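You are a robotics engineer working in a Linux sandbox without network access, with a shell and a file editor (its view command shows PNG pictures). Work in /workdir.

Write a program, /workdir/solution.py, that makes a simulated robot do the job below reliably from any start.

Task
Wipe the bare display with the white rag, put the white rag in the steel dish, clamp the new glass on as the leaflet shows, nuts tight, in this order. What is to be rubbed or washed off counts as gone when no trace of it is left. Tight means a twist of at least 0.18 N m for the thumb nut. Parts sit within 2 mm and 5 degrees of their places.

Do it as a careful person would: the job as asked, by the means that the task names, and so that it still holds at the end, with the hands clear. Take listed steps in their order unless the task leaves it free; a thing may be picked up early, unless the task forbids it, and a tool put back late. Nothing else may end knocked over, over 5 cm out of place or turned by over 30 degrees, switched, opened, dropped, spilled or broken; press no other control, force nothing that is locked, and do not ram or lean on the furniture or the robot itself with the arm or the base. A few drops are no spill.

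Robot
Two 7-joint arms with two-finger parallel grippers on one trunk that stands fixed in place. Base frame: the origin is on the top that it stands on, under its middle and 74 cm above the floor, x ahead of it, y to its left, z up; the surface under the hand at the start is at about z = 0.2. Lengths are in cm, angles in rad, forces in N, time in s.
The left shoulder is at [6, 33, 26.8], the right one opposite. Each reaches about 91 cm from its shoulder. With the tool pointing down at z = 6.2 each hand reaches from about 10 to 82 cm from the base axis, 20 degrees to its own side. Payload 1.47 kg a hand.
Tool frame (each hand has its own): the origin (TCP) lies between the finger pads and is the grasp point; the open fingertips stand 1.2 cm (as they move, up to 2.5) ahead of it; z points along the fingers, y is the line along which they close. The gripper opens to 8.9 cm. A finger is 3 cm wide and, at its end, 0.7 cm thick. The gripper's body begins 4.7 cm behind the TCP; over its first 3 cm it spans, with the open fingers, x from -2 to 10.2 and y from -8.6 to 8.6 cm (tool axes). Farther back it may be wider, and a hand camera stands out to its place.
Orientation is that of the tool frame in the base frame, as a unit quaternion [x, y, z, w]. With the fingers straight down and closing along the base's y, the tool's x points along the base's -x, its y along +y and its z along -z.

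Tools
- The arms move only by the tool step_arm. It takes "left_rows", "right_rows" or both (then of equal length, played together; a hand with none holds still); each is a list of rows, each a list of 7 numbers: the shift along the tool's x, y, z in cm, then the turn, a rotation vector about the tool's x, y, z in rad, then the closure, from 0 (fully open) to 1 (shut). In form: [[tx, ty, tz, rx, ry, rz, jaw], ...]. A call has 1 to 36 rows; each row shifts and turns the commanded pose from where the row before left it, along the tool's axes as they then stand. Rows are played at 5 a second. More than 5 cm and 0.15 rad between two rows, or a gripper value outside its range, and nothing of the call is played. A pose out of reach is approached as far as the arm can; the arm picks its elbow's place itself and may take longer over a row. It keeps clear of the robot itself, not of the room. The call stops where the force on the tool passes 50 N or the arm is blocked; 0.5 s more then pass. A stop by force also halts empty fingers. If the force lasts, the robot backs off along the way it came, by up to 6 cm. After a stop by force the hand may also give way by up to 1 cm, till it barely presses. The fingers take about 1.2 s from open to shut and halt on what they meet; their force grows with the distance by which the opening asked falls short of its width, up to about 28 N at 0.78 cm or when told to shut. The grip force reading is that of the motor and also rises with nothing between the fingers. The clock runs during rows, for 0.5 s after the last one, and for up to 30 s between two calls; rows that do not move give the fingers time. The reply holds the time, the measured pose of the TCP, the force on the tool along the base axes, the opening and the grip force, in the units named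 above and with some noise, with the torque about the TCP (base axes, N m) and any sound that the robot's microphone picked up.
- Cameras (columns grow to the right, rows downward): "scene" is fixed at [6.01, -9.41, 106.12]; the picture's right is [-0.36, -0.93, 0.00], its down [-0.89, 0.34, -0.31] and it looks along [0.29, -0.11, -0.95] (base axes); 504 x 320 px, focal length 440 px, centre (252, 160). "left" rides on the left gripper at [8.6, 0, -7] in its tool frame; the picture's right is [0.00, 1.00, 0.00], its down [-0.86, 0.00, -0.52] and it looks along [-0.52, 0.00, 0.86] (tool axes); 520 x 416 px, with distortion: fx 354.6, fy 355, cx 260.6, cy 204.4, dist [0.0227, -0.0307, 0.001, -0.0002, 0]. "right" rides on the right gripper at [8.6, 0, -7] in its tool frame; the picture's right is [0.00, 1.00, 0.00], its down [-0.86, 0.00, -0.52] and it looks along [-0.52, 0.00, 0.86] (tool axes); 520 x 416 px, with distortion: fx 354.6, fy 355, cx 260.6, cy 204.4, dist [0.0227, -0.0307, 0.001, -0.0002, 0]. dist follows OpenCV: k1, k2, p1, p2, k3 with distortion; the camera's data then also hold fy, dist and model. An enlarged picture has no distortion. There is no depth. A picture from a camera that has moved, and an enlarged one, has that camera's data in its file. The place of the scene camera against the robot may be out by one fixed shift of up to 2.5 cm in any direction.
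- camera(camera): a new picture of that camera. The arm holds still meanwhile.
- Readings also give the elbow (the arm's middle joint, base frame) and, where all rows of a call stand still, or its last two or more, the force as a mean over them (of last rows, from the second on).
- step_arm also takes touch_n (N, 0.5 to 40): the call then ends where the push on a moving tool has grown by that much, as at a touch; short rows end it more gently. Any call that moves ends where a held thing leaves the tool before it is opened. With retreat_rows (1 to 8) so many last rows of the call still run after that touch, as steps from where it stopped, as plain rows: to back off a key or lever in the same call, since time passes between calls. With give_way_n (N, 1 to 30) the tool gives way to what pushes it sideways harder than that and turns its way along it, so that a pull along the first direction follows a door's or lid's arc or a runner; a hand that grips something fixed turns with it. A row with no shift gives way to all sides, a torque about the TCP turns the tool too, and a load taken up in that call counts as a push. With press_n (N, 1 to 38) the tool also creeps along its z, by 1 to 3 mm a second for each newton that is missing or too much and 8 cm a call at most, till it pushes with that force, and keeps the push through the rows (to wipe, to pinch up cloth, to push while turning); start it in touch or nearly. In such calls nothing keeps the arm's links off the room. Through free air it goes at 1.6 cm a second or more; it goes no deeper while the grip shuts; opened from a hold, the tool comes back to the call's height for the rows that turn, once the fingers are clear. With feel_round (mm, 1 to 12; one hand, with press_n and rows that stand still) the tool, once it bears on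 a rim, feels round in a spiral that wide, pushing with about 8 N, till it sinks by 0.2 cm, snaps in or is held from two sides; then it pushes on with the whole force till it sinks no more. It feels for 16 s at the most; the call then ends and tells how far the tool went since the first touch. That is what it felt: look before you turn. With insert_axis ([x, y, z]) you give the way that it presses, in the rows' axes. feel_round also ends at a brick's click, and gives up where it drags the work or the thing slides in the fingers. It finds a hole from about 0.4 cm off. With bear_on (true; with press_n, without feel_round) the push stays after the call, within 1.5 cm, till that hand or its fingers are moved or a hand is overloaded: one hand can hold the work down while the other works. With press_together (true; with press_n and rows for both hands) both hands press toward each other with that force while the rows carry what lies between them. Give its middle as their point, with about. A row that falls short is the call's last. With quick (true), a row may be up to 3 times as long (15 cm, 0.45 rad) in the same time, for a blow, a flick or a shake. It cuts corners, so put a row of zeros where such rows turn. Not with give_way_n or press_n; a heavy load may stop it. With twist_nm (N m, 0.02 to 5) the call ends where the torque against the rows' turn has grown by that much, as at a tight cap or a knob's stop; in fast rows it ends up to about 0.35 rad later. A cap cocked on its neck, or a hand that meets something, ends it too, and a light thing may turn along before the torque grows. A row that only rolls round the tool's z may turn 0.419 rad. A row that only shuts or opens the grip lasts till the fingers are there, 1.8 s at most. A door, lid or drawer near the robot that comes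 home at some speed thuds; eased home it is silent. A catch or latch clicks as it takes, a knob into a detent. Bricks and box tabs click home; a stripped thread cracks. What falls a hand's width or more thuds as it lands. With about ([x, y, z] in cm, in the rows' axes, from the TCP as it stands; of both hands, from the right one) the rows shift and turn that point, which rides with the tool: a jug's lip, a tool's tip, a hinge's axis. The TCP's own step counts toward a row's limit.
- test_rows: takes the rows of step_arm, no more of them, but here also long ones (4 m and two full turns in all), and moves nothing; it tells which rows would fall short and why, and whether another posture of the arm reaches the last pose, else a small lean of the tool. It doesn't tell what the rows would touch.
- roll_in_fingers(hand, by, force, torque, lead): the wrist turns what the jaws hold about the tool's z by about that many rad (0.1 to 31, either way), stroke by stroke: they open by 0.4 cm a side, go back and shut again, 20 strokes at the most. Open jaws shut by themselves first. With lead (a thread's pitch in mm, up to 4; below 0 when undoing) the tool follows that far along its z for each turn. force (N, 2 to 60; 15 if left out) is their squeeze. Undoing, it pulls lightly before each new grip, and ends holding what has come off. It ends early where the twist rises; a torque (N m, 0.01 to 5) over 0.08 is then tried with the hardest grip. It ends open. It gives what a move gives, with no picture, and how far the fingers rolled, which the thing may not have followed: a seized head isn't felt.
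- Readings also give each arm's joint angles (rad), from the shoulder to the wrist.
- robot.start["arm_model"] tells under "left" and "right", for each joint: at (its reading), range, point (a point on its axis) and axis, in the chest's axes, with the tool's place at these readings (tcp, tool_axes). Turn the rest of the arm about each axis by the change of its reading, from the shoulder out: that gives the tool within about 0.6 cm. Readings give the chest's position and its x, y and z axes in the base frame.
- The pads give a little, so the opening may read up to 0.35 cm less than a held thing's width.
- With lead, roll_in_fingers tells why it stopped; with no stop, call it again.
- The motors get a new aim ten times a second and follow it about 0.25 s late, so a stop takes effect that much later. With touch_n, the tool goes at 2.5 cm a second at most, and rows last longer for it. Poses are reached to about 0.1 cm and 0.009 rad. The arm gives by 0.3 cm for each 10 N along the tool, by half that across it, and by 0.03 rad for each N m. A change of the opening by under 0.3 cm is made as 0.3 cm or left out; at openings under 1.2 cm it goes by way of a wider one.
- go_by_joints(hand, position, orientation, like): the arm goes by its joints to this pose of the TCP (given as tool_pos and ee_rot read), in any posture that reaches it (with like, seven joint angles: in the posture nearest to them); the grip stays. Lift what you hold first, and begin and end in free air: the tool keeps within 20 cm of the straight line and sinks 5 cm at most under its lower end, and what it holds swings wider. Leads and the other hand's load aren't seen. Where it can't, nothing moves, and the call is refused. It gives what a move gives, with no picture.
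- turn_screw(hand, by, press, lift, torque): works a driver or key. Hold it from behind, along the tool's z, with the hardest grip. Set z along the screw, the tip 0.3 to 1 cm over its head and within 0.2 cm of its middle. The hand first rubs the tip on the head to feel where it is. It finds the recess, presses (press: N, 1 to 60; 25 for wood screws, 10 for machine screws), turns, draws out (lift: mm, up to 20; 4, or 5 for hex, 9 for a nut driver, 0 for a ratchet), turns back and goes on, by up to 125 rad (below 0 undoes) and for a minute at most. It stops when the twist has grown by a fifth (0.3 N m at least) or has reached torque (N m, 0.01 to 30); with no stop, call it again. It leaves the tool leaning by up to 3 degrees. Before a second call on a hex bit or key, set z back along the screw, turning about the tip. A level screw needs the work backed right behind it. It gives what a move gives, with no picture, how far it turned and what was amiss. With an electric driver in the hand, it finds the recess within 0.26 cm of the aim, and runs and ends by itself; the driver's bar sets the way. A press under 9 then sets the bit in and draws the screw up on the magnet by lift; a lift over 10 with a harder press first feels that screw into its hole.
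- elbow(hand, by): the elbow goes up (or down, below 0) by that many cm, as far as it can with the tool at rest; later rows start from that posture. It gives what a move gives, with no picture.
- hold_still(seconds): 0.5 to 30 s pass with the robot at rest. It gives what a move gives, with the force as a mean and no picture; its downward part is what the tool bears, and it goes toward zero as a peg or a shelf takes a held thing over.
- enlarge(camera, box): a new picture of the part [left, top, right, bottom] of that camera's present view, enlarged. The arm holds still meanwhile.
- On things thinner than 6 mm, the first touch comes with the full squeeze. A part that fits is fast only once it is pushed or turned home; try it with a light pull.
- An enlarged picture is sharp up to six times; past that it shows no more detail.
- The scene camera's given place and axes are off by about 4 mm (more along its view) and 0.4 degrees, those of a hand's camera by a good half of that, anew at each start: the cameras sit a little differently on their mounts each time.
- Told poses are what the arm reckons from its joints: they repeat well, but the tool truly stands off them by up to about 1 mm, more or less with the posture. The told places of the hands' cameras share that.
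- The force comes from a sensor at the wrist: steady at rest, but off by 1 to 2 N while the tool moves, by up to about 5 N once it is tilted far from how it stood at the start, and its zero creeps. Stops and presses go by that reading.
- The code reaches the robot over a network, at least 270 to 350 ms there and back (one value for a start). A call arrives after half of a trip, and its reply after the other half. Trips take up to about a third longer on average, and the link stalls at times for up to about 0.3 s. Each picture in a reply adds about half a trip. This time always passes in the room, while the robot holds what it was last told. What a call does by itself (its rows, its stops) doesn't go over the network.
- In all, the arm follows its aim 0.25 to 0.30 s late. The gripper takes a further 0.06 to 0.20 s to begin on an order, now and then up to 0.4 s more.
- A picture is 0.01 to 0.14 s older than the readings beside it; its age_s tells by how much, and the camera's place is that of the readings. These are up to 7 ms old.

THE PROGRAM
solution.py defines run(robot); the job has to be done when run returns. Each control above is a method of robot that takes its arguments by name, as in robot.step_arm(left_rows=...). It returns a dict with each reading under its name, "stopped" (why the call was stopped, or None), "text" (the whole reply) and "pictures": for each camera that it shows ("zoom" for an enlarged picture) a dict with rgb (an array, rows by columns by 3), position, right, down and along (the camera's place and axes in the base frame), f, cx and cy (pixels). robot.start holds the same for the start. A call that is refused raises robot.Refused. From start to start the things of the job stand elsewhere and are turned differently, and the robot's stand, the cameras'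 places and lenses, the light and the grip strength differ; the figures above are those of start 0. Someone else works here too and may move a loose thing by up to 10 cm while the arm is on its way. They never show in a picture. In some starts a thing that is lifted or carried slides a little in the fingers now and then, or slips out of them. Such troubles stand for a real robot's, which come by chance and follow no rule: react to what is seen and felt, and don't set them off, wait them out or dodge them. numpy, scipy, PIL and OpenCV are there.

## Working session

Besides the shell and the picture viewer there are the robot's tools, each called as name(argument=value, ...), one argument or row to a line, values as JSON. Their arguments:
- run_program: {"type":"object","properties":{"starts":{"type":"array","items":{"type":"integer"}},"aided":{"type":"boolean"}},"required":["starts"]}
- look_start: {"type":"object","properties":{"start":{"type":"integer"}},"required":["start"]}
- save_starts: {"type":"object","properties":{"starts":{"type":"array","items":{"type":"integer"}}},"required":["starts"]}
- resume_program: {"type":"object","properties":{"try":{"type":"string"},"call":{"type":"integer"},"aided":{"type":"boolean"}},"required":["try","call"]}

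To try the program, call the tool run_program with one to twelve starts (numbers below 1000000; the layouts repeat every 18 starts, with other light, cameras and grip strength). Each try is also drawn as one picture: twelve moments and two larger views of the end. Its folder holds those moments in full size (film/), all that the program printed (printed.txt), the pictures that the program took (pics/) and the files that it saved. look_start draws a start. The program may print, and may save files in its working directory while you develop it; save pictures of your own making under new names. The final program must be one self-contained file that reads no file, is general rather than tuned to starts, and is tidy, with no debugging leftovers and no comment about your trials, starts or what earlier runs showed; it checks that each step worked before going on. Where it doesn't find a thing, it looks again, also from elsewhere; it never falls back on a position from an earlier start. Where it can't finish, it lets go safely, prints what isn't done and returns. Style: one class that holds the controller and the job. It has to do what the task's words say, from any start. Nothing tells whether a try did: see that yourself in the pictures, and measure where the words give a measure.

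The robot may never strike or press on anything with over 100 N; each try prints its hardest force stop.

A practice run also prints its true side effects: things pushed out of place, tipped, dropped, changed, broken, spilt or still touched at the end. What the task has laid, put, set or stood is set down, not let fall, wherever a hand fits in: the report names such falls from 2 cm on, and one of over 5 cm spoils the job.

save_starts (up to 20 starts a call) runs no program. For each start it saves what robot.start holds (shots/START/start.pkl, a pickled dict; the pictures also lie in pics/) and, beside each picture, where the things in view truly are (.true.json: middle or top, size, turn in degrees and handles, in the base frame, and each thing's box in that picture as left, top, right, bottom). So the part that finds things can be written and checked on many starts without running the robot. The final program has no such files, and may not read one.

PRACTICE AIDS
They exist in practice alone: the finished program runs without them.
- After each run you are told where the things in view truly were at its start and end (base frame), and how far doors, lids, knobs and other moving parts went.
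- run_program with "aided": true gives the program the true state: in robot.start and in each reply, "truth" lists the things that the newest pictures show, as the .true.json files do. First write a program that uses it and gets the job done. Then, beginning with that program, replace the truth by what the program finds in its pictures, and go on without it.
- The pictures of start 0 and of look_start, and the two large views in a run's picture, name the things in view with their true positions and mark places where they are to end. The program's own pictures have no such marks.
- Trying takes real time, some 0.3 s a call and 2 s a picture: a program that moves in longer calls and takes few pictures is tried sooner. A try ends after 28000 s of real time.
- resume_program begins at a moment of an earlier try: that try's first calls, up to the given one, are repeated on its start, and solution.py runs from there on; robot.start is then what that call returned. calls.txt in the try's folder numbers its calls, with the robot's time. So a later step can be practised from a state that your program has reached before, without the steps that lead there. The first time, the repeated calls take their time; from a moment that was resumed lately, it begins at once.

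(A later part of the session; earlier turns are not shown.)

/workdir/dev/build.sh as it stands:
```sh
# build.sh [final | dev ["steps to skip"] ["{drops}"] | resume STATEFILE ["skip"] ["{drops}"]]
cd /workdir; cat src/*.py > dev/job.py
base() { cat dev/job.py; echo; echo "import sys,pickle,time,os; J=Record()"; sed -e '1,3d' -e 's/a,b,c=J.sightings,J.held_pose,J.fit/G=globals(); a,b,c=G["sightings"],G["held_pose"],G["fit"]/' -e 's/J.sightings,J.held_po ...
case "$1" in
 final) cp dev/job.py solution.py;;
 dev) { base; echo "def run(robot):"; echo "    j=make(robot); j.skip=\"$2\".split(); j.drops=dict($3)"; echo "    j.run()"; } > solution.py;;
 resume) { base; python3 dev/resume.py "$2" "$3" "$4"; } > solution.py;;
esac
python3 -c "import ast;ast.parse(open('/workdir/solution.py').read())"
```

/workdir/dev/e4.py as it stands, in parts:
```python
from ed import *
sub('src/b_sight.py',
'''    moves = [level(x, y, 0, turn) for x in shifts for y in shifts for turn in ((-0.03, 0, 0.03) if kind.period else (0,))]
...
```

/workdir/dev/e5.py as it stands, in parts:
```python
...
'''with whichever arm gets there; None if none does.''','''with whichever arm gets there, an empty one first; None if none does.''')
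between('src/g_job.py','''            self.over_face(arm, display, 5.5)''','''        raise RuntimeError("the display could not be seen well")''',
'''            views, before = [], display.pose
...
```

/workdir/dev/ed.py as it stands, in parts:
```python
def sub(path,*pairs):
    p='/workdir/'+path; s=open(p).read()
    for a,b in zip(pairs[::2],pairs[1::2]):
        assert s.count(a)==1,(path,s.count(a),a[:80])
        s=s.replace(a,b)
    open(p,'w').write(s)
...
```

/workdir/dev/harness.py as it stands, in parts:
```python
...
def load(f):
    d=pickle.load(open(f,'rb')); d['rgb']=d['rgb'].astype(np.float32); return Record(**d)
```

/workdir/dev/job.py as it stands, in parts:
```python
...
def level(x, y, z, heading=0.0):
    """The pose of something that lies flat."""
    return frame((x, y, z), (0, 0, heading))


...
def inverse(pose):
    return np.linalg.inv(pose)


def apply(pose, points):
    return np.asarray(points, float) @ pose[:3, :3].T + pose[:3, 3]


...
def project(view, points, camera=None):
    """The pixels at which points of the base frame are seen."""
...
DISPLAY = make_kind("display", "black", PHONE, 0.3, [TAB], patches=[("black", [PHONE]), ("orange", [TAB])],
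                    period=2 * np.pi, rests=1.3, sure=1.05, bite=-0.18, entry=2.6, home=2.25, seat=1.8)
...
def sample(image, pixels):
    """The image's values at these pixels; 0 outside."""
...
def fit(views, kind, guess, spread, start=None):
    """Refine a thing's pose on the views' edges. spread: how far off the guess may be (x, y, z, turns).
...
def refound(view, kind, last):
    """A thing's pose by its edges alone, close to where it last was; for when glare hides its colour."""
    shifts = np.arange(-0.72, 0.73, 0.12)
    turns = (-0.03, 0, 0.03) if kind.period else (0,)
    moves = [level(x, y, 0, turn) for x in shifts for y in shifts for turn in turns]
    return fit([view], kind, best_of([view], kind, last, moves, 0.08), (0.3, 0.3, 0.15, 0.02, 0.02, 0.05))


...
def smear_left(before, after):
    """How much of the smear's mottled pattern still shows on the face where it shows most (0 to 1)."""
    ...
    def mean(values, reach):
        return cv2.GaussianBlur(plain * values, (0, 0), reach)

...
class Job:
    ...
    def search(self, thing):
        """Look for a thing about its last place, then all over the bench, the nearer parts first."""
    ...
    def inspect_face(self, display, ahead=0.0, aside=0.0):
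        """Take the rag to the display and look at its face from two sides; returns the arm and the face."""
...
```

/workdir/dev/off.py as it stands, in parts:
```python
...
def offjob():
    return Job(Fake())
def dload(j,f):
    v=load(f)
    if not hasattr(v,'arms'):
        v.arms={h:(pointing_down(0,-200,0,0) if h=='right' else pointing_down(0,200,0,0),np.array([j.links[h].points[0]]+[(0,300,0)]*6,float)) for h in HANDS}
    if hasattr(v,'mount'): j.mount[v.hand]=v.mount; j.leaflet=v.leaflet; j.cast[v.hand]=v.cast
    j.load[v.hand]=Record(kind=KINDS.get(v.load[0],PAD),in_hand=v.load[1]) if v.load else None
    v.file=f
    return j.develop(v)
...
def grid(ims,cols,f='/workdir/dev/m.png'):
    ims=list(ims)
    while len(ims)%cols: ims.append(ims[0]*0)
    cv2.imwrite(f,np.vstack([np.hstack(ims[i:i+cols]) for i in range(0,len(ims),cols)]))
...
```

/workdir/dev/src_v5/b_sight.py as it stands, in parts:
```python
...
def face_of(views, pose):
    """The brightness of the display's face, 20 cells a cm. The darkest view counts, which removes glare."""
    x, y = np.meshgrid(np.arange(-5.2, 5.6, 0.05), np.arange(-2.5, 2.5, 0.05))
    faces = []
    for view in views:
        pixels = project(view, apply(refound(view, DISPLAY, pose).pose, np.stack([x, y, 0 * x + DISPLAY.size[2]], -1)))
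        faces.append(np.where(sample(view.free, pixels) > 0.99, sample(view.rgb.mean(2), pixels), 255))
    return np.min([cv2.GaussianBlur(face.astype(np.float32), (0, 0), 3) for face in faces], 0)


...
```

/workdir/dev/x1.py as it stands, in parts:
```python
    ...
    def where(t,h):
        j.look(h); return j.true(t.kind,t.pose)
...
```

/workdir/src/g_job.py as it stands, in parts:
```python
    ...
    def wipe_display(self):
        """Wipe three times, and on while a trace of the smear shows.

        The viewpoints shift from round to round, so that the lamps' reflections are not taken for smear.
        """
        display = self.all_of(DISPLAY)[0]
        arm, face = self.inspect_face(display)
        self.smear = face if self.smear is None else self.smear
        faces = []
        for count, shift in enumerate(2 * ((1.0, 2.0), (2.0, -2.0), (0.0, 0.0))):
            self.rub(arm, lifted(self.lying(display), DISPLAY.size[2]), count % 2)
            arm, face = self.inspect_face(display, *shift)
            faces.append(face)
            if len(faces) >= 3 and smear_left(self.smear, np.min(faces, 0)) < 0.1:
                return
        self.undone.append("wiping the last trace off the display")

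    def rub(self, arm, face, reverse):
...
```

```bash
cd /workdir/dev; sh build.sh; cat > f4.py <<'E'
from off import *
import re
def face2(view,pose):
    x, y = np.meshgrid(np.arange(-5.2, 5.6, 0.05), np.arange(-2.5, 2.5, 0.05))
    pixels = project(view, apply(pose, np.stack([x, y, 0 * x + DISPLAY.size[2]], -1)))
    return cv2.GaussianBlur(np.where(sample(view.free, pixels) > 0.99, sample(view.rgb.mean(2), pixels), 255).astype(np.float32),(0,0),3)
out={}
for r in sorted(glob.glob('/workdir/runs/041_*')+glob.glob('/workdir/runs/027_*')):
    j=offjob(); log=open(r+'/log.txt').read()
    fs=sorted(glob.glob(r+'/v*inspect_face.pkl')); rec=[]
    for a,b in zip(fs[::2],fs[1::2]):
        n=int(b.split('/v')[-1][:3]); m=re.search(r'confirm %d display True \(([-\d.]+) ([-\d.]+) ([-\d.]+) ([-\d.]+)°'%n,log)
        if not m: continue
        x,y,z,h=map(float,m.groups()); pose=level(x,y,z,np.radians(h)); vs=[dload(j,f) for f in (a,b)]
        A=[refound(v,DISPLAY,pose).pose for v in vs]; B=[fit([v],DISPLAY,pose,(0.1,0.1,0.1,0.02,0.02,0.02)).pose for v in vs]
        print(r[-12:],n,' '.join('%5.2f %5.2f |'%tuple((inverse(pose)@p)[:2,3]) for p in A+B))
        rec.append([[face2(v,p) for v,p in zip(vs,Q)] for Q in (A,B,[pose,pose])])
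    out[r[-12:]]=np.array(rec)
pickle.dump(out,open('faces.pk','wb'))
E
time python3 f4.py | awk '{print}' | head -60
```

```text
041_start504 14  0.74 -0.06 |  0.74  0.02 |  0.00 -0.06 |  0.00  0.00 |
041_start504 16  0.00 -0.01 | -0.02  0.08 |  0.00 -0.00 | -0.02  0.07 |
041_start504 18  0.01 -0.07 |  0.02  0.04 |  0.01 -0.07 |  0.00  0.01 |
041_start504 20  0.01 -0.08 |  0.73  0.04 |  0.01 -0.08 |  0.00  0.01 |
041_start508 14  0.76 -0.06 |  0.75  0.03 |  0.01 -0.06 |  0.00  0.01 |
041_start508 16  0.03 -0.08 |  0.02  0.02 |  0.02 -0.07 |  0.01  0.01 |
041_start508 18  0.06 -0.02 |  0.04  0.10 |  0.04 -0.01 |  0.00  0.00 |
041_start508 20  0.62 -0.04 |  0.60  0.03 |  0.02 -0.04 |  0.00  0.01 |
041_start512 15 -0.11  0.09 | -0.05 -0.04 | -0.03  0.04 | -0.01 -0.00 |
041_start512 17 -0.01  0.02 |  0.00 -0.08 | -0.01  0.01 |  0.00 -0.07 |
041_start512 19 -0.04  0.04 | -0.02 -0.06 | -0.04  0.02 | -0.00 -0.00 |
041_start512 21 -0.05  0.11 | -0.05 -0.04 | -0.00  0.06 | -0.01 -0.00 |
041_start513 14  0.63 -0.12 |  0.76  0.03 |  0.07 -0.10 |  0.02  0.01 |
041_start513 16  0.02 -0.10 |  0.00  0.01 |  0.02 -0.10 |  0.00  0.01 |
041_start513 18  0.05 -0.03 |  0.01  0.00 |  0.05 -0.03 |  0.01  0.00 |
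041_start513 20  0.53 -0.16 |  0.68  0.02 |  0.07 -0.15 |  0.02  0.01 |
041_start514 15 -0.03 -0.06 |  0.74  0.02 | -0.03 -0.04 |  0.00 -0.00 |
041_start514 17  0.00 -0.00 | -0.00 -0.01 |  0.00 -0.00 | -0.00 -0.01 |
041_start514 19 -0.00 -0.05 | -0.00 -0.00 | -0.01 -0.04 | -0.00 -0.00 |
041_start514 21  0.02  0.11 | -0.04 -0.02 |  0.03  0.09 | -0.02 -0.01 |
041_start515 16 -0.05  0.15 | -0.05 -0.03 | -0.01  0.13 | -0.02 -0.01 |
041_start515 18  0.00  0.03 |  0.01 -0.12 |  0.00  0.02 |  0.01 -0.11 |
041_start515 20 -0.04 -0.01 | -0.00 -0.04 | -0.04 -0.02 | -0.00  0.00 |
041_start515 22 -0.07  0.13 | -0.06 -0.04 | -0.02  0.10 | -0.02 -0.02 |
041_start517 15 -0.01  0.05 | -0.02 -0.03 |  0.00  0.03 | -0.01 -0.01 |
041_start517 17 -0.00  0.02 |  0.01 -0.14 |  0.00  0.01 |  0.01 -0.12 |
041_start517 19 -0.01 -0.05 | -0.02 -0.09 | -0.01 -0.05 |  0.00  0.00 |
041_start517 21 -0.11  0.11 | -0.05 -0.03 | -0.04  0.06 | -0.01 -0.01 |
041_start520 16  0.01  0.07 | -0.05 -0.04 |  0.00  0.05 | -0.02 -0.02 |
041_start520 18 -0.02  0.04 | -0.02 -0.10 | -0.01  0.02 | -0.02 -0.09 |
041_start520 20 -0.00  0.14 | -0.03 -0.05 | -0.00  0.13 | -0.02 -0.03 |
041_start520 22 -0.06  0.07 | -0.06 -0.04 | -0.02  0.05 | -0.02 -0.01 |
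041_start522 14  0.05 -0.11 |  0.00  0.01 |  0.05 -0.10 |  0.00  0.00 |
041_start522 16  0.05 -0.10 |  0.00  0.00 |  0.05 -0.09 | -0.00  0.00 |
041_start522 18  0.10 -0.17 |  0.01  0.02 |  0.09 -0.15 |  0.00  0.01 |
041_start522 20  0.02 -0.11 |  0.00  0.01 |  0.02 -0.10 |  0.00  0.01 |
041_start526 14  0.77 -0.08 |  0.75  0.03 |  0.00 -0.08 |  0.02  0.01 |
041_start526 16  0.00 -0.06 | -0.00  0.01 |  0.00 -0.06 | -0.01  0.00 |
041_start526 18 -0.02 -0.06 |  0.02  0.06 | -0.02 -0.06 |  0.01  0.03 |
041_start526 20  0.58 -0.04 |  0.01  0.02 | -0.00 -0.03 |  0.01  0.01 |
041_start528 15 -0.07  0.15 | -0.05 -0.03 | -0.03  0.12 | -0.02 -0.01 |
041_start528 17 -0.01  0.02 |  0.04 -0.08 | -0.00  0.01 |  0.04 -0.08 |
041_start528 19 -0.03 -0.00 | -0.02 -0.09 | -0.03 -0.01 |  0.00  0.01 |
041_start528 21 -0.07  0.17 | -0.05 -0.03 | -0.03  0.14 | -0.02 -0.01 |
real	0m4.783s
user	0m4.914s
sys	0m0.130s
```

```bash
cd /workdir/dev; python3 - <<'E'
from off import *
D=pickle.load(open('faces.pk','rb')); ims=[]
for r,F in D.items():
    if len(F)<2: continue
    s=''
    for k in range(2):
        M=F[:,k].min(1); s+=' | '+' '.join('%.3f'%smear_left(M[0],M[1:i+1].min(0)) for i in range(1,len(M)))
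    print(r,s)
    M=F[:,1].min(1)
    ims+=[cv2.copyMakeBorder(np.clip(f*4,0,255).astype(np.uint8),2,2,2,2,cv2.BORDER_CONSTANT,value=128) for f in (M[0],M[1],M[1:].min(0))]
grid(ims,6)
E
```

```text
041_start504  | 0.024 0.003 0.003 | 0.029 0.010 0.013
041_start508  | 0.072 0.073 0.073 | 0.281 0.022 0.022
041_start512  | 0.006 0.014 0.011 | 0.006 0.010 0.010
041_start513  | 0.015 0.014 0.014 | 0.002 0.005 0.005
041_start514  | 0.011 0.014 0.013 | 0.004 0.012 0.014
041_start515  | 0.016 0.016 0.010 | 0.017 0.017 0.011
041_start517  | 0.002 0.002 0.002 | 0.002 0.002 0.002
041_start520  | 0.003 0.010 0.010 | 0.002 0.015 0.015
041_start522  | 0.037 0.037 0.037 | 0.037 0.037 0.037
041_start526  | 0.022 0.017 0.026 | 0.029 0.029 0.029
041_start528  | 0.001 0.001 0.001 | 0.001 0.001 0.001
```

View /workdir/dev/m.png

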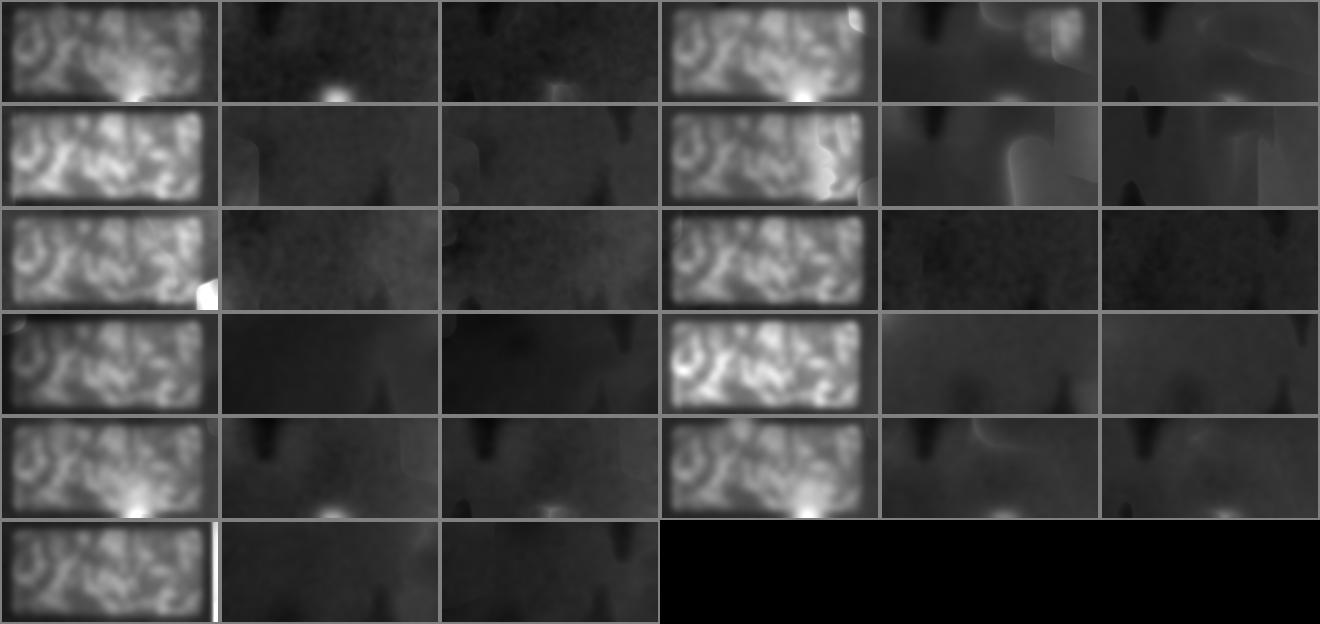

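```bash
cd /workdir/dev; python3 - <<'E'
from ed import *
sub('src/b_sight.py','''        pixels = project(view, apply(refound(view, DISPLAY, pose).pose, np.stack([x, y, 0 * x + DISPLAY.size[2]], -1)))
''','''        seen = fit([view], DISPLAY, pose, (0.1, 0.1, 0.1, 0.02, 0.02, 0.02))
        pixels = project(view, apply(seen.pose, np.stack([x, y, 0 * x + DISPLAY.size[2]], -1)))
''')
sub('src/g_job.py','''        """Wipe three times, and on while a trace of the smear shows.
''','''        """Wipe at least three times, and once more after the last trace of the smear has gone.
''','''        faces = []
        for count, shift''','''        faces, clean = [], []
        for count, shift''','''            if len(faces) >= 3 and smear_left(self.smear, np.min(faces, 0)) < 0.1:
                return
        self.undone.append("wiping the last trace off the display")
''','''            clean.append(smear_left(self.smear, np.min(faces, 0)) < 0.1)
            if count >= 2 and all(clean[-2:]):
                break
        if not clean[-1]:
            self.undone.append("wiping the last trace off the display")
''')
E
cd ..; sh dev/build.sh final; python3 -m pyflakes solution.py 2>&1 | head; awk 'length>120' solution.py | wc -l; cat src/e_plan.py src/f_handle.py
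```

```text
python3.13: No module named pyflakes
0

    # ------------------------------------------------------------------ planning grasps

    def obstacles(self, but):
        """Outline and top of everything that is known to lie on the bench, except one thing."""
        jig = self.jig["right"]
        solids = [(jig, slab(23.0, 11.0), JIG_TOP), (jig @ level(GUIDE_ALONG, 0, 0, np.pi), FORK, GUIDE.entry),
                  (self.rest, slab(21.0, 7.8), 0.6)]
        solids += [(jig, disc(0.8, x, sides=8), STUD.tip) for x in (-STUD.along, STUD.along)]
        solids += [(self.rest @ level(0, y, 0), slab(21.0, 0.8), DISPLAY.rests) for y in (-3.5, 3.5)]
        for thing in self.things:
            if thing.number != but.number:
                base = self.lying(thing)
                solids += [(base, outline, base[2, 3] + top) for outline, top in thing.kind.solids]
        return [(apply(flat(pose), np.c_[outline, np.zeros(len(outline))])[:, :2], top)
                for pose, outline, top in solids]

    @staticmethod
    def turned(kind, pose):
        """The pose and its turned forms that take the same room."""
        turns = (0, 4) if kind.period else (0, 4, 2, 6, 1, 3, 5, 7)
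        return [pose @ level(0, 0, 0, turn * np.pi / 4) for turn in turns]

    @staticmethod
    def toppled(thing):
        return bool(thing.kind.falls) and thing.pose[2, 2] < 0.7

    def lying(self, thing):
        """A thing's pose as far as the hand can follow it, rid of small errors in height and tilt.

        For a toppled thing it is a level pose about its middle, with x the way that its top points.
        """
        pose, kind, slack = thing.pose, thing.kind, 0.2 if thing.examined else 0.45
        if self.toppled(thing):
            return level(*(pose @ kind.middle)[:3, 3], np.arctan2(pose[1, 2], pose[0, 2])) @ inverse(kind.middle)
        if np.abs(pose[2, :2]) @ kind.size[:2] > max(1.5 * slack, 0.5 * (not kind.period)):
            lean = turn_of(inverse(flat(pose)) @ pose)
            return flat(pose) @ frame(turn=lean * min(1.0, 0.5 / np.linalg.norm(lean)))
        ground = MAT * (distance_to(self.mat, pose[:2, 3]) < 0)
        usual = kind.rests if MAT < kind.rests < pose[2, 3] + slack else ground
        return at_height(flat(pose), usual if abs(pose[2, 3] - usual) < slack else max(pose[2, 3], ground))

    @staticmethod
    def finger_room(obstacles, pose, opening, held, spare):
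        """For fingers that close at this pose: how much higher they have to stay for what lies under their tips,
        up to spare, and the least gap between them or the hand and what is higher than that."""
        outer, tip = opening / 2 + 0.7, fingertip(held)
        profile = [(y, 0) for y in np.arange(held / 2 + 0.2, outer, 0.6)] + [(outer + y, up) for y, up in FINGER_BACK]
        hand = [(x, side * y, tip - up) for x in np.linspace(-1.5, 1.5, 5) for y, up in profile for side in (-1, 1)]
        points = apply(pose, hand + HAND_BODY)
        rise, room = 0.0, 2.0
        for outline, top in obstacles:
            gaps, over = distance_to(outline, points[:, :2]), top + 0.03 - points[:, 2]
            low = over < spare + 0.1
            rise, room = over[low & (gaps < 0.2)].max(initial=rise), gaps[~low].min(initial=room)
        return min(rise, spare), room

    def best_goal(self, arm, load, goals):
        """Of the goals, the one at which the arm has the most room with its load, and that room."""
        rooms = [min(self.room_at(arm, goal @ inverse(load.in_hand), load.kind.held + 1.0, load), 4.0)
                 for goal in goals]
        best = int(np.argmax([room - 0.3 * (rank // 2) for rank, room in enumerate(rooms)]))
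        return best, rooms[best]

    def grasps(self, thing, offsets):
        """The ways in which fingers can close on a thing as it lies without striking anything, the best first."""
        kind, base = thing.kind, self.lying(thing)
        obstacles = [(outline, top) for outline, top in self.obstacles(thing) + [(self.mat, MAT), (slab(400, 400), 0)]
                     if distance_to(outline, base[:2, 3]) < kind.size[0] / 2 + 11]
        bite, slant = kind.bite - 0.12 * min(thing.misses, 2), 0.0
        turns = (0.0, np.pi) if kind.period else np.arange(24) * np.pi / 12
        if self.toppled(thing):
            bite, slant = kind.middle[2, 3] - 0.7, RIGHTING.start
            turns = turns if thing.pose[2, 2] < -0.95 else (0.0,)
        spares = [kind.middle[2, 3] - bite] + [GUIDE.entry] * kind.soft      # cloth may lie on top of other things
        found = []
        for offset, turn, play, spare in itertools.product(offsets, turns, (1.4, 0.7), spares):
            tips = level(0, 0, 0, turn) @ frame((offset, 0, bite), (0, slant, 0))
            grasp = tips @ pointing_down(0, 0, fingertip(kind.held), 0.0)
            opening = min(kind.size[1] + play, FULL_OPENING)
            rise, gap = self.finger_room(obstacles, base @ grasp, opening, kind.held, spare)
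            failed = sum(apart(grasp, other) < 0.5 and abs(np.sin(turn - heading_of(other))) < 0.4
                         for other in thing.failed)
            merit = (4 * min(gap, 0.8) - 3 * rise / spare - 0.8 * (offset != kind.offsets[0]) - 0.5 * abs(offset)
                     - 1.0 * (play < 1) - 4.0 * failed - 3.0 * (spare > spares[0]))
            grasp = lifted(grasp, rise)
            if gap > 0 and failed < 2:
                found.append(Record(grasp=grasp, pose=base @ grasp, opening=opening, feel=rise > 0 and not kind.soft,
                                    in_hand=inverse(grasp) @ level(0, 0, 0, 0 if kind.period else turn),
                                    spare=spare - rise, merit=merit))
        return sorted(found, key=lambda grasp: -grasp.merit)

    def plan(self, thing, goals, relay=False):
        """The best way to take a thing up so that it can be put at one of the goals; None if there is none.

        For a relay, which ends in the open, the thing may be taken anywhere along its length.
        """
        kind, best, at_goal = thing.kind, None, {}
        offsets = np.linspace(-1, 1, 11) * (kind.size[0] / 2 - 0.4) if relay and kind.period else kind.offsets
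        for grasp in self.grasps(thing, offsets):
            for arm in ARMS:
                hand, style = arm
                effort = 0.3 * (apart(self.tool(hand), level(*PARKING[hand, self.style(hand)])) < 2)
                merit = grasp.merit - effort - 1.0 * (style != self.style(hand)) - 1.0 * relay
                if best is not None and merit + 1 < best.merit:
                    continue
                key = (arm, *np.round(grasp.in_hand[0], 1))
                if key not in at_goal:
                    at_goal[key] = self.best_goal(arm, Record(kind=kind, in_hand=grasp.in_hand), goals)[1]
                room = at_goal[key] if at_goal[key] <= 0 else min(self.room_at(arm, grasp.pose, grasp.opening),
                                                                  at_goal[key], 2.0)
                if room > 0:
                    merit += room / 2 - 0.1 * abs(self.posture(*arm, grasp.pose)[6] - self.joints(hand)[6])
                    if best is None or merit > best.merit:
                        best = Record(**{**vars(grasp), "arm": arm, "merit": merit, "relay": relay})
        return best

    def free_spots(self, thing, near):
        """Level poses on the bare mat with room for a thing and the fingers, the nearest first."""
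        x, y = np.meshgrid(np.arange(BENCH[0], BENCH[2], 2.0), np.arange(BENCH[1], BENCH[3], 2.0))
        places = np.c_[x.ravel(), y.ravel()]
        places = places[np.argsort(np.linalg.norm(places - near[:2, 3], axis=1))]
        length, width = thing.kind.size[:2]
        headings = np.arange(4) * np.pi / 4 if thing.kind.period else np.zeros(1)
        spine = np.linspace(-1, 1, 7)[:, None] * max(length - width, 0) / 2
        ways = np.c_[np.cos(headings), np.sin(headings)]
        points = places[:, None, None] + spine * ways[:, None]
        room = -distance_to(self.mat, points) - 1.0
        for outline, _ in self.obstacles(thing):
            room = np.minimum(room, distance_to(outline, points))
        fits = (room.min(2) > width / 2 + 1.2) & (room[..., 3] > width / 2 + 2.4)
        return [level(*places[place], MAT, headings[turn]) for place, turn in np.argwhere(fits)]

    def spots_for(self, thing, near, goals=None):
        """Where a thing can be set down: on the rest that it came from, or on a free spot, the nearest first.

        If goals are given, only places from which it can be taken to one of them count.
        """
        spots = [thing.origin] if thing.kind.rests > MAT and thing.origin is not None else []
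        for spot in spots + self.free_spots(thing, near)[:100]:
            trial = Record(**{**vars(thing), "pose": spot, "failed": [], "misses": 0})
            onward = None if goals is None else self.plan(trial, goals)
            if goals is None or (onward is not None and onward.merit > 0):
                yield spot

    def plan_fetch(self, thing, goals):
        """The best way to take a thing to one of the goals, if need be by way of a spot from which another
        arm or another grasp can go on with it; None if there is none."""
        direct = self.plan(thing, goals)
        if direct is not None and direct.merit > 0:
            return direct
        for spot in itertools.islice(self.spots_for(thing, self.jig["right"] @ level(0, -6, 0), goals), 20):
            relay = self.plan(thing, self.turned(thing.kind, spot), relay=True)
            if relay is not None:
                return relay if direct is None or relay.merit > direct.merit else direct
        return direct

    def plan_righting(self, thing):
        """A way to take a toppled thing and to set it down turned toward upright; None if there is none."""
        kind, obstacles = thing.kind, self.obstacles(thing)
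        grasp = next((grasp for grasp in self.grasps(thing, kind.offsets) for arm in ARMS
                      if self.room_at(arm, grasp.pose, grasp.opening) > 0), None)
        swing = min(np.arccos(thing.pose[2, 2]), RIGHTING.swing)
        swung = frame((0, 0, 1.3), (0, -swing, 0)) @ inverse(kind.middle)
        for spot in self.free_spots(thing, thing.pose)[:150:3] if grasp else ():
            goals = [pose @ swung for pose in self.turned(kind, spot)]
            goals = [goal for goal in goals
                     if self.finger_room(obstacles, goal @ inverse(grasp.in_hand), grasp.opening, kind.held, 0)[1] > 1]
            plan = self.plan(thing, goals) if goals else None
            if plan is not None:
                plan.goal = goals[self.best_goal(plan.arm, Record(kind=kind, in_hand=plan.in_hand), goals)[0]]
                return plan
        return None

    def ways_out(self, thing):
        """Level shifts that bring a thing toward the open without pushing it against anything, the best first."""
        rim = apply(thing.pose, np.concatenate([face.points[face.rim] for face in thing.kind.faces]))
        headings, lengths = np.arange(16) * np.pi / 8, np.arange(0, 10, 0.5)
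        shifts = np.c_[np.cos(headings), np.sin(headings)][:, None] * lengths[:, None]
        outlines = [outline for outline, top in self.obstacles(thing) if top > rim[:, 2].min() + 0.2]
        outlines += [self.links[hand].points[0, :2] + disc(2 * COLUMN_RADIUS + 8, sides=12) for hand in HANDS]
        if self.leaflet is not None:
            outlines.append(apply(self.leaflet, np.c_[slab(LEAFLET.width + 10, 24.0), np.zeros(4)])[:, :2])
        room = np.array([distance_to(outline, rim[:, :2] + shifts[:, :, None]).min(-1) for outline in outlines])
        passable = (np.minimum.accumulate(room, 2) > np.minimum(room[..., :1], 0) - 0.15).all(0)
        merit = np.where(passable & (lengths > 1), np.minimum(room, 2.5).sum(0) - 0.1 * lengths, -np.inf)
        best = [shifts[way, merit[way].argmax()] for way in np.argsort(-merit.max(1)) if passable[way, 3]]
        return [frame((*shift * min(1.0, thing.kind.size[1] / np.linalg.norm(shift)), 0)) for shift in best]

    def plan_pull(self, thing):
        """A way to draw a thing toward the open with the shut fingertips on its top; None if there is none."""
        kind, obstacles = thing.kind, self.obstacles(thing)
        middle = thing.pose @ kind.middle
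        top = middle[2, 3] + (kind.size[0] if self.toppled(thing) and middle[2, 2] > -0.8 else kind.wall) / 2
        places = [at_height(flat(middle @ frame((along, 0, 0))), top)
                  for along in np.array([0, 1, -1]) * max(kind.size[0] - kind.size[1], 0) / 2]
        poses = [way @ pointing_down(*aside, fingertip(0), 0) for aside in ((0, 0), (1.0, 0), (0, 0.7))
                 for place in places for way in self.turned(kind, place)]
        poses = [pose for pose in poses if self.finger_room(obstacles, pose, 0, 0, 0.0)[1] > 0.1]
        for shift, pose, arm in itertools.product(self.ways_out(thing), poses, ARMS):
            if min(self.room_at(arm, pose, 0), self.room_at(arm, shift @ pose, 0)) > 0:
                return Record(arm=arm, pose=pose, shift=shift, opening=0.0)
        return None

    # ------------------------------------------------------------------ handling

    def fetch(self, thing, goals):
        """Get a thing into a hand that can take it to one of the goals; returns that arm."""
        for _ in range(10):
            arm = next(((hand, self.style(hand)) for hand in HANDS if self.load[hand] is thing), None)
            if arm is not None:
                if self.best_goal(arm, thing, goals)[1] > 0:
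                    return arm
                self.put_aside(arm, goals)
            if thing.upset:
                self.search(thing)
            plan = self.plan_righting(thing) if self.toppled(thing) else self.plan_fetch(thing, goals)
            hemmed_in = plan is None or (plan.merit < -2 and thing.failed)
            pull = self.plan_pull(thing) if hemmed_in and not thing.kind.soft else None
            if pull is not None:
                self.pull_clear(thing, pull)
            elif plan is None:
                thing.upset, thing.failed = True, []
                raise RuntimeError(f"the {thing.kind.name} is out of reach")
            elif self.toppled(thing):
                self.set_upright(thing, plan)
            else:
                self.pick_up(thing, plan, goals)
        raise RuntimeError(f"the {thing.kind.name} could not be taken up")

    def pick_up(self, thing, plan, goals):
        """Carry out a plan to take a thing, unless a look from above shows that it has been moved."""
        hand = plan.arm[0]
        self.approach(plan)
        if self.still_there(thing, self.look(hand)):
            self.approach(plan)
            self.take(thing, plan)
            if not thing.kind.soft:
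                self.check_hold(hand)
            if plan.relay:
                self.put_aside(plan.arm, goals)
        else:
            thing.failed, thing.misses = [], 0

    def set_upright(self, thing, plan):
        """Take a toppled thing, swing it by up to nearly a quarter turn and set it down."""
        self.approach(plan)
        self.take(thing, plan)
        thing.upset = True
        self.go(plan.arm, at_height(plan.goal @ inverse(thing.in_hand), HOVER))
        self.set_down(plan.arm[0])

    def pull_clear(self, thing, plan):
        """Draw a thing that the fingers cannot get at toward the open."""
        hand, thing.upset, thing.failed = plan.arm[0], True, []
        self.approach(plan)
        if self.lower(hand, plan.pose[2, 3] + 1.5, step=0.5) or not self.lower(hand, plan.pose[2, 3] - 1.0, force=2.5):
            raise RuntimeError(f"the fingertips did not meet the top of the {thing.kind.name}")
        rows = self.rows(hand, self.aim[hand], plan.shift @ self.aim[hand], 0.4)
        self.call("step_arm", **{hand + "_rows": rows}, press_n=3)
        self.aim[hand], thing.pose = self.tool(hand), plan.shift @ thing.pose
        self.rise(hand)

    def approach(self, plan):
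        """Hover over a planned grasp with the fingers open for it."""
        hand = plan.arm[0]
        if self.opening[hand] != plan.opening:
            self.rise(hand)
            self.grip(hand, plan.opening)
        self.go(plan.arm, at_height(plan.pose, HOVER))

    def take(self, thing, plan):
        """Grip a thing that lies under the hand and lift it."""
        hand, kind = plan.arm[0], thing.kind
        base = self.lying(thing)
        pose = base @ plan.grasp
        swing = fingertip(kind.held) - fingertip(plan.opening)
        self.slide(hand, at_height(pose, HOVER - 0.5))
        touched = (self.lower(hand, pose[2, 3] + kind.size[2] + 0.8, step=0.5)
                   or self.lower(hand, pose[2, 3] - plan.feel * (swing + 0.5)))
        if touched or self.tool(hand)[2, 3] > pose[2, 3] + 0.3:
            highest = pose[2, 3] + plan.spare + (1.0 if kind.soft else 0.15)
            pose = lifted(self.aim[hand], swing - 0.05)
            if pose[2, 3] > highest:
                thing.failed.append(plan.grasp)
                thing.upset = True
                raise RuntimeError(f"the fingers met something at the {kind.name}")
        if touched or plan.feel:
            self.slide(hand, pose)
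        width = self.grip(hand, kind.held - kind.squeeze)
        thinner, thicker = (0.6, 2.0) if kind.soft else (0.4, 0.3)
        if not kind.held - thinner < width < kind.held + thicker:
            thing.failed.append(plan.grasp)
            thing.upset, thing.misses = True, thing.misses + (width < kind.held)
            self.grip(hand, plan.opening)
            raise RuntimeError(f"the fingers did not close on the {kind.name}")
        thing.in_hand, thing.examined, self.load[hand] = plan.in_hand, False, thing
        thing.failed, thing.misses = [], 0
        thing.origin = base if thing.origin is None else thing.origin
        self.rise(hand)

    def check_hold(self, hand):
        """See how the load sits in the fingers; returns its pose. One that hangs askew is a mishap."""
        thing, view = self.load[hand], self.look(hand)
        seen = held_pose(view, thing.kind.squeezed or thing.kind, view.tool @ thing.in_hand)
        if seen.support < 0.45:
            raise RuntimeError(f"the {thing.kind.name} does not sit well in the fingers")
        upright = view.tool @ inverse(flat(view.tool) @ frame(turn=(np.pi, 0, 0)))
        lean = tilt_of(inverse(view.tool) @ seen.pose)
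        if lean < min(0.04, 0.25 / thing.kind.size[0]):
            seen.pose = frame(seen.pose[:3, 3], turn_of(upright @ flat(seen.pose)))
        thing.in_hand = inverse(view.tool) @ seen.pose
        if lean > 0.1:
            raise RuntimeError(f"the {thing.kind.name} hangs askew in the fingers")
        return seen.pose

    def release(self, hand, opening=None):
        """Open the fingers, note where the load stays, and draw the hand up."""
        thing, self.load[hand] = self.load[hand], None
        thing.pose = flat(self.tool(hand) @ thing.in_hand)
        self.grip(hand, min(opening or thing.kind.size[1] + 1.0, FULL_OPENING))
        self.rise(hand)

    def set_down(self, hand):
        """Lower the load till it is borne, and let go."""
        thing = self.load[hand]
        ground = self.aim[hand][2, 3] - (self.aim[hand] @ thing.in_hand)[2, 3]
        if not self.lower(hand, ground + 3.0, step=0.4):
            self.lower(hand, min(ground, fingertip(self.width(hand))) - 0.4)
        self.release(hand)
        thing.pose = at_height(thing.pose, max(MAT, thing.pose[2, 3] - (0.0 if thing.pose[2, 3] > 1.0 else 1.0)))

    def put_aside(self, arm, goals=None):
        """Set the load down out of the way; if goals are given, where it can be taken to one of them."""
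        hand, thing = arm[0], self.load[arm[0]]
        flip = frame(turn=(np.pi, 0, 0))
        upright = Record(kind=thing.kind, in_hand=flip @ flat(flip @ thing.in_hand))
        for spot in self.spots_for(thing, self.jig["right"] @ level(0, -6, 0) if goals else self.tool(hand), goals):
            poses = self.turned(thing.kind, spot)
            best, room = self.best_goal(arm, upright, poses)
            if room > 0.5 and self.travel(arm, at_height(poses[best] @ inverse(upright.in_hand), HOVER)):
                break
        self.set_down(hand)

    def insert(self, arm, goal):
        """Lower the load into its place on the jig, feeling for the way in if it bears on a rim."""
        hand, thing = arm[0], self.load[arm[0]]
        kind = thing.kind

        def seated():
            return (self.tool(hand) @ thing.in_hand)[2, 3] < kind.home

        self.go(arm, at_height(goal @ inverse(thing.in_hand), HOVER))
        above = at_height(goal, kind.entry + 0.5)
        for _ in range(3):
            self.slide(hand, above @ inverse(thing.in_hand), step=0.5, touch_n=5)
            for _ in range(3):
                pose = self.check_hold(hand)
                self.slide(hand, above @ inverse(pose) @ self.aim[hand], step=0.5, touch_n=5)
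                if np.linalg.norm(pose[:3, 3] - above[:3, 3]) < 0.5:
                    break
            self.lower(hand, self.aim[hand][2, 3] - (above[2, 3] - kind.seat) - 0.5)
            if not seated():
                still = self.rows(hand, self.aim[hand], self.aim[hand], 1.0) * 3
                self.call("step_arm", **{hand + "_rows": still}, press_n=8, feel_round=3)
                self.aim[hand] = self.tool(hand)
            if seated():
                return
            self.slide(hand, lifted(self.aim[hand], above[2, 3] - (self.tool(hand) @ thing.in_hand)[2, 3]))
        raise RuntimeError(f"the {kind.name} does not go into its place")

    def sits_at(self, thing, hand, goal):
        """Whether a picture from where the hand is shows the thing in its place."""
        kind = thing.kind
        seen = fit([self.look(hand)], kind, goal, (0.3, 0.3, 0.2, 0.03, 0.03, 0.03))
        off = inverse(goal) @ seen.pose
        if seen.support < 0.5:
            return False
        thing.pose = seen.pose
        return np.hypot(*off[:2, 3]) < 0.25 and abs(off[2, 3]) < 0.35 and tilt_of(off) * kind.size[0] < 0.45
```

View /workdir/runs/040_start506/film.png

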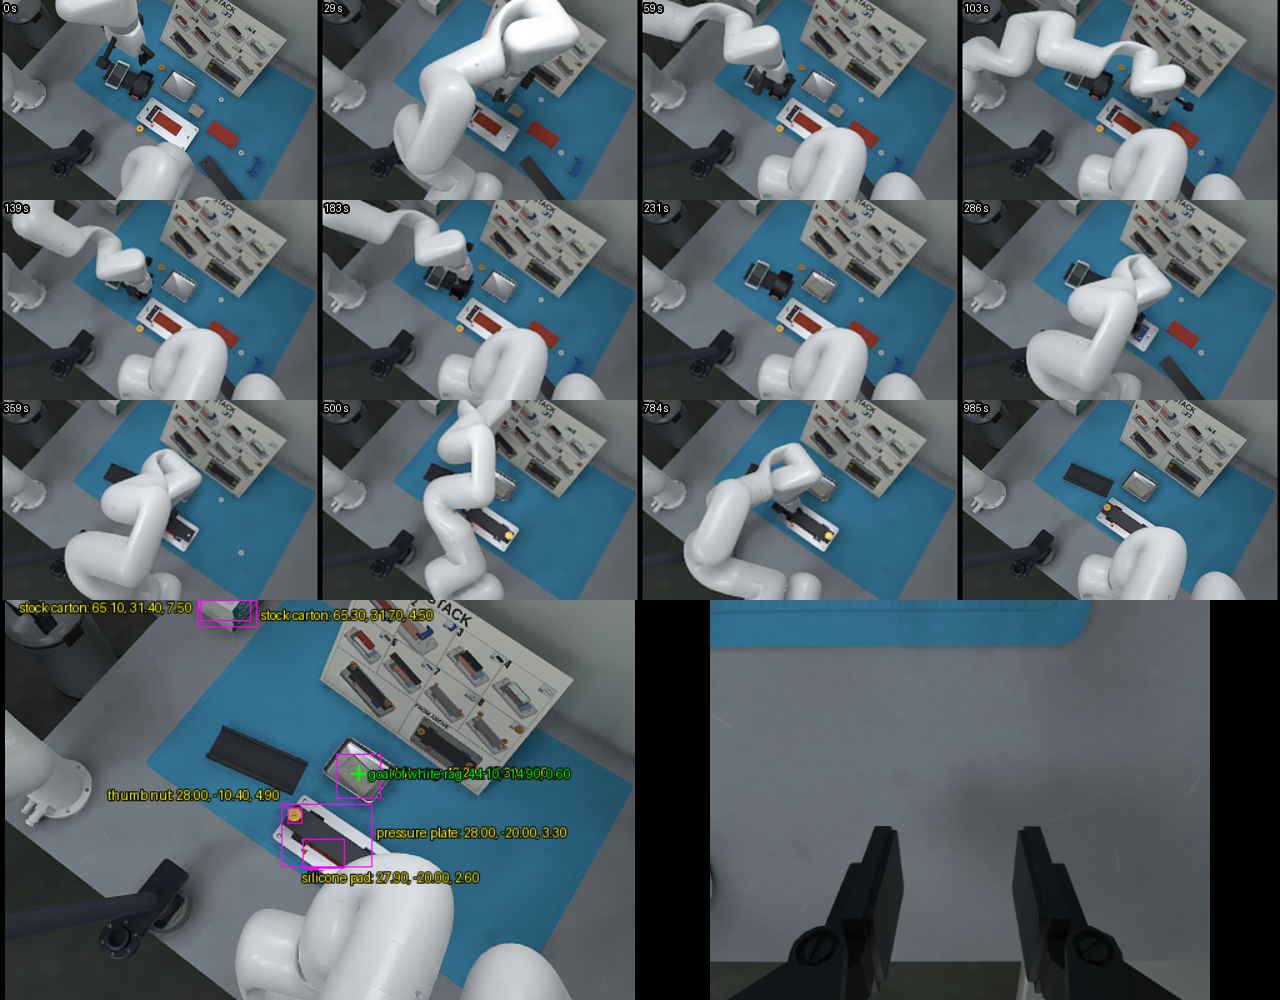

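```bash
cd /workdir; ls runs | head -20; ls runs/00[1-4]*/pics | grep -i zoom | head; ls *.png dev/*.png 2>/dev/null; ls runs/040_start506/pics | tail -12
```

```text
002_start0
003_start0
004_start0
005_start0
006_start0
007_start0
008_start0
009_start0
010_start0
011_start0
013_start7
014_start7
015_start4
016_start7
017_start13
017_start7
018_start0
018_start1
018_start12
018_start14
001_zoom.json
001_zoom.png
002_zoom.json
002_zoom.png
003_zoom.json
003_zoom.png
004_zoom.json
004_zoom.png
005_zoom.json
005_zoom.png
dev/m.png
dev/m2.png
301_right.json
301_right.png
308_right.json
308_right.png
311_right.json
311_right.png
316_right.json
316_right.png
342_right.json
342_right.png
351_right.json
351_right.png
```

```bash
cd /workdir; ls runs/*/pics/*zoom.png | head -20; python3 -c "
import cv2,glob,numpy as np
f=sorted(glob.glob('runs/00[1-4]*/pics/*zoom.png'))
ims=[cv2.imread(x) for x in f[:4]]
print([i.shape for i in ims])
ims=[cv2.resize(i,(900,700)) for i in ims]
cv2.imwrite('dev/m.png',np.vstack([np.hstack(ims[:2]),np.hstack(ims[2:4])]))
"
```

```text
runs/002_start0/pics/001_zoom.png
runs/002_start0/pics/002_zoom.png
runs/002_start0/pics/003_zoom.png
runs/002_start0/pics/004_zoom.png
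runs/002_start0/pics/005_zoom.png
runs/002_start0/pics/006_zoom.png
runs/002_start0/pics/007_zoom.png
runs/002_start0/pics/008_zoom.png
runs/007_start0/pics/012_zoom.png
runs/007_start0/pics/018_zoom.png
runs/007_start0/pics/024_zoom.png
runs/007_start0/pics/030_zoom.png
runs/007_start0/pics/036_zoom.png
runs/007_start0/pics/042_zoom.png
runs/007_start0/pics/048_zoom.png
runs/007_start0/pics/054_zoom.png
runs/007_start0/pics/060_zoom.png
runs/007_start0/pics/066_zoom.png
runs/007_start0/pics/072_zoom.png
runs/007_start0/pics/078_zoom.png
[(320, 504, 3), (320, 504, 3), (320, 504, 3), (320, 504, 3)]
```

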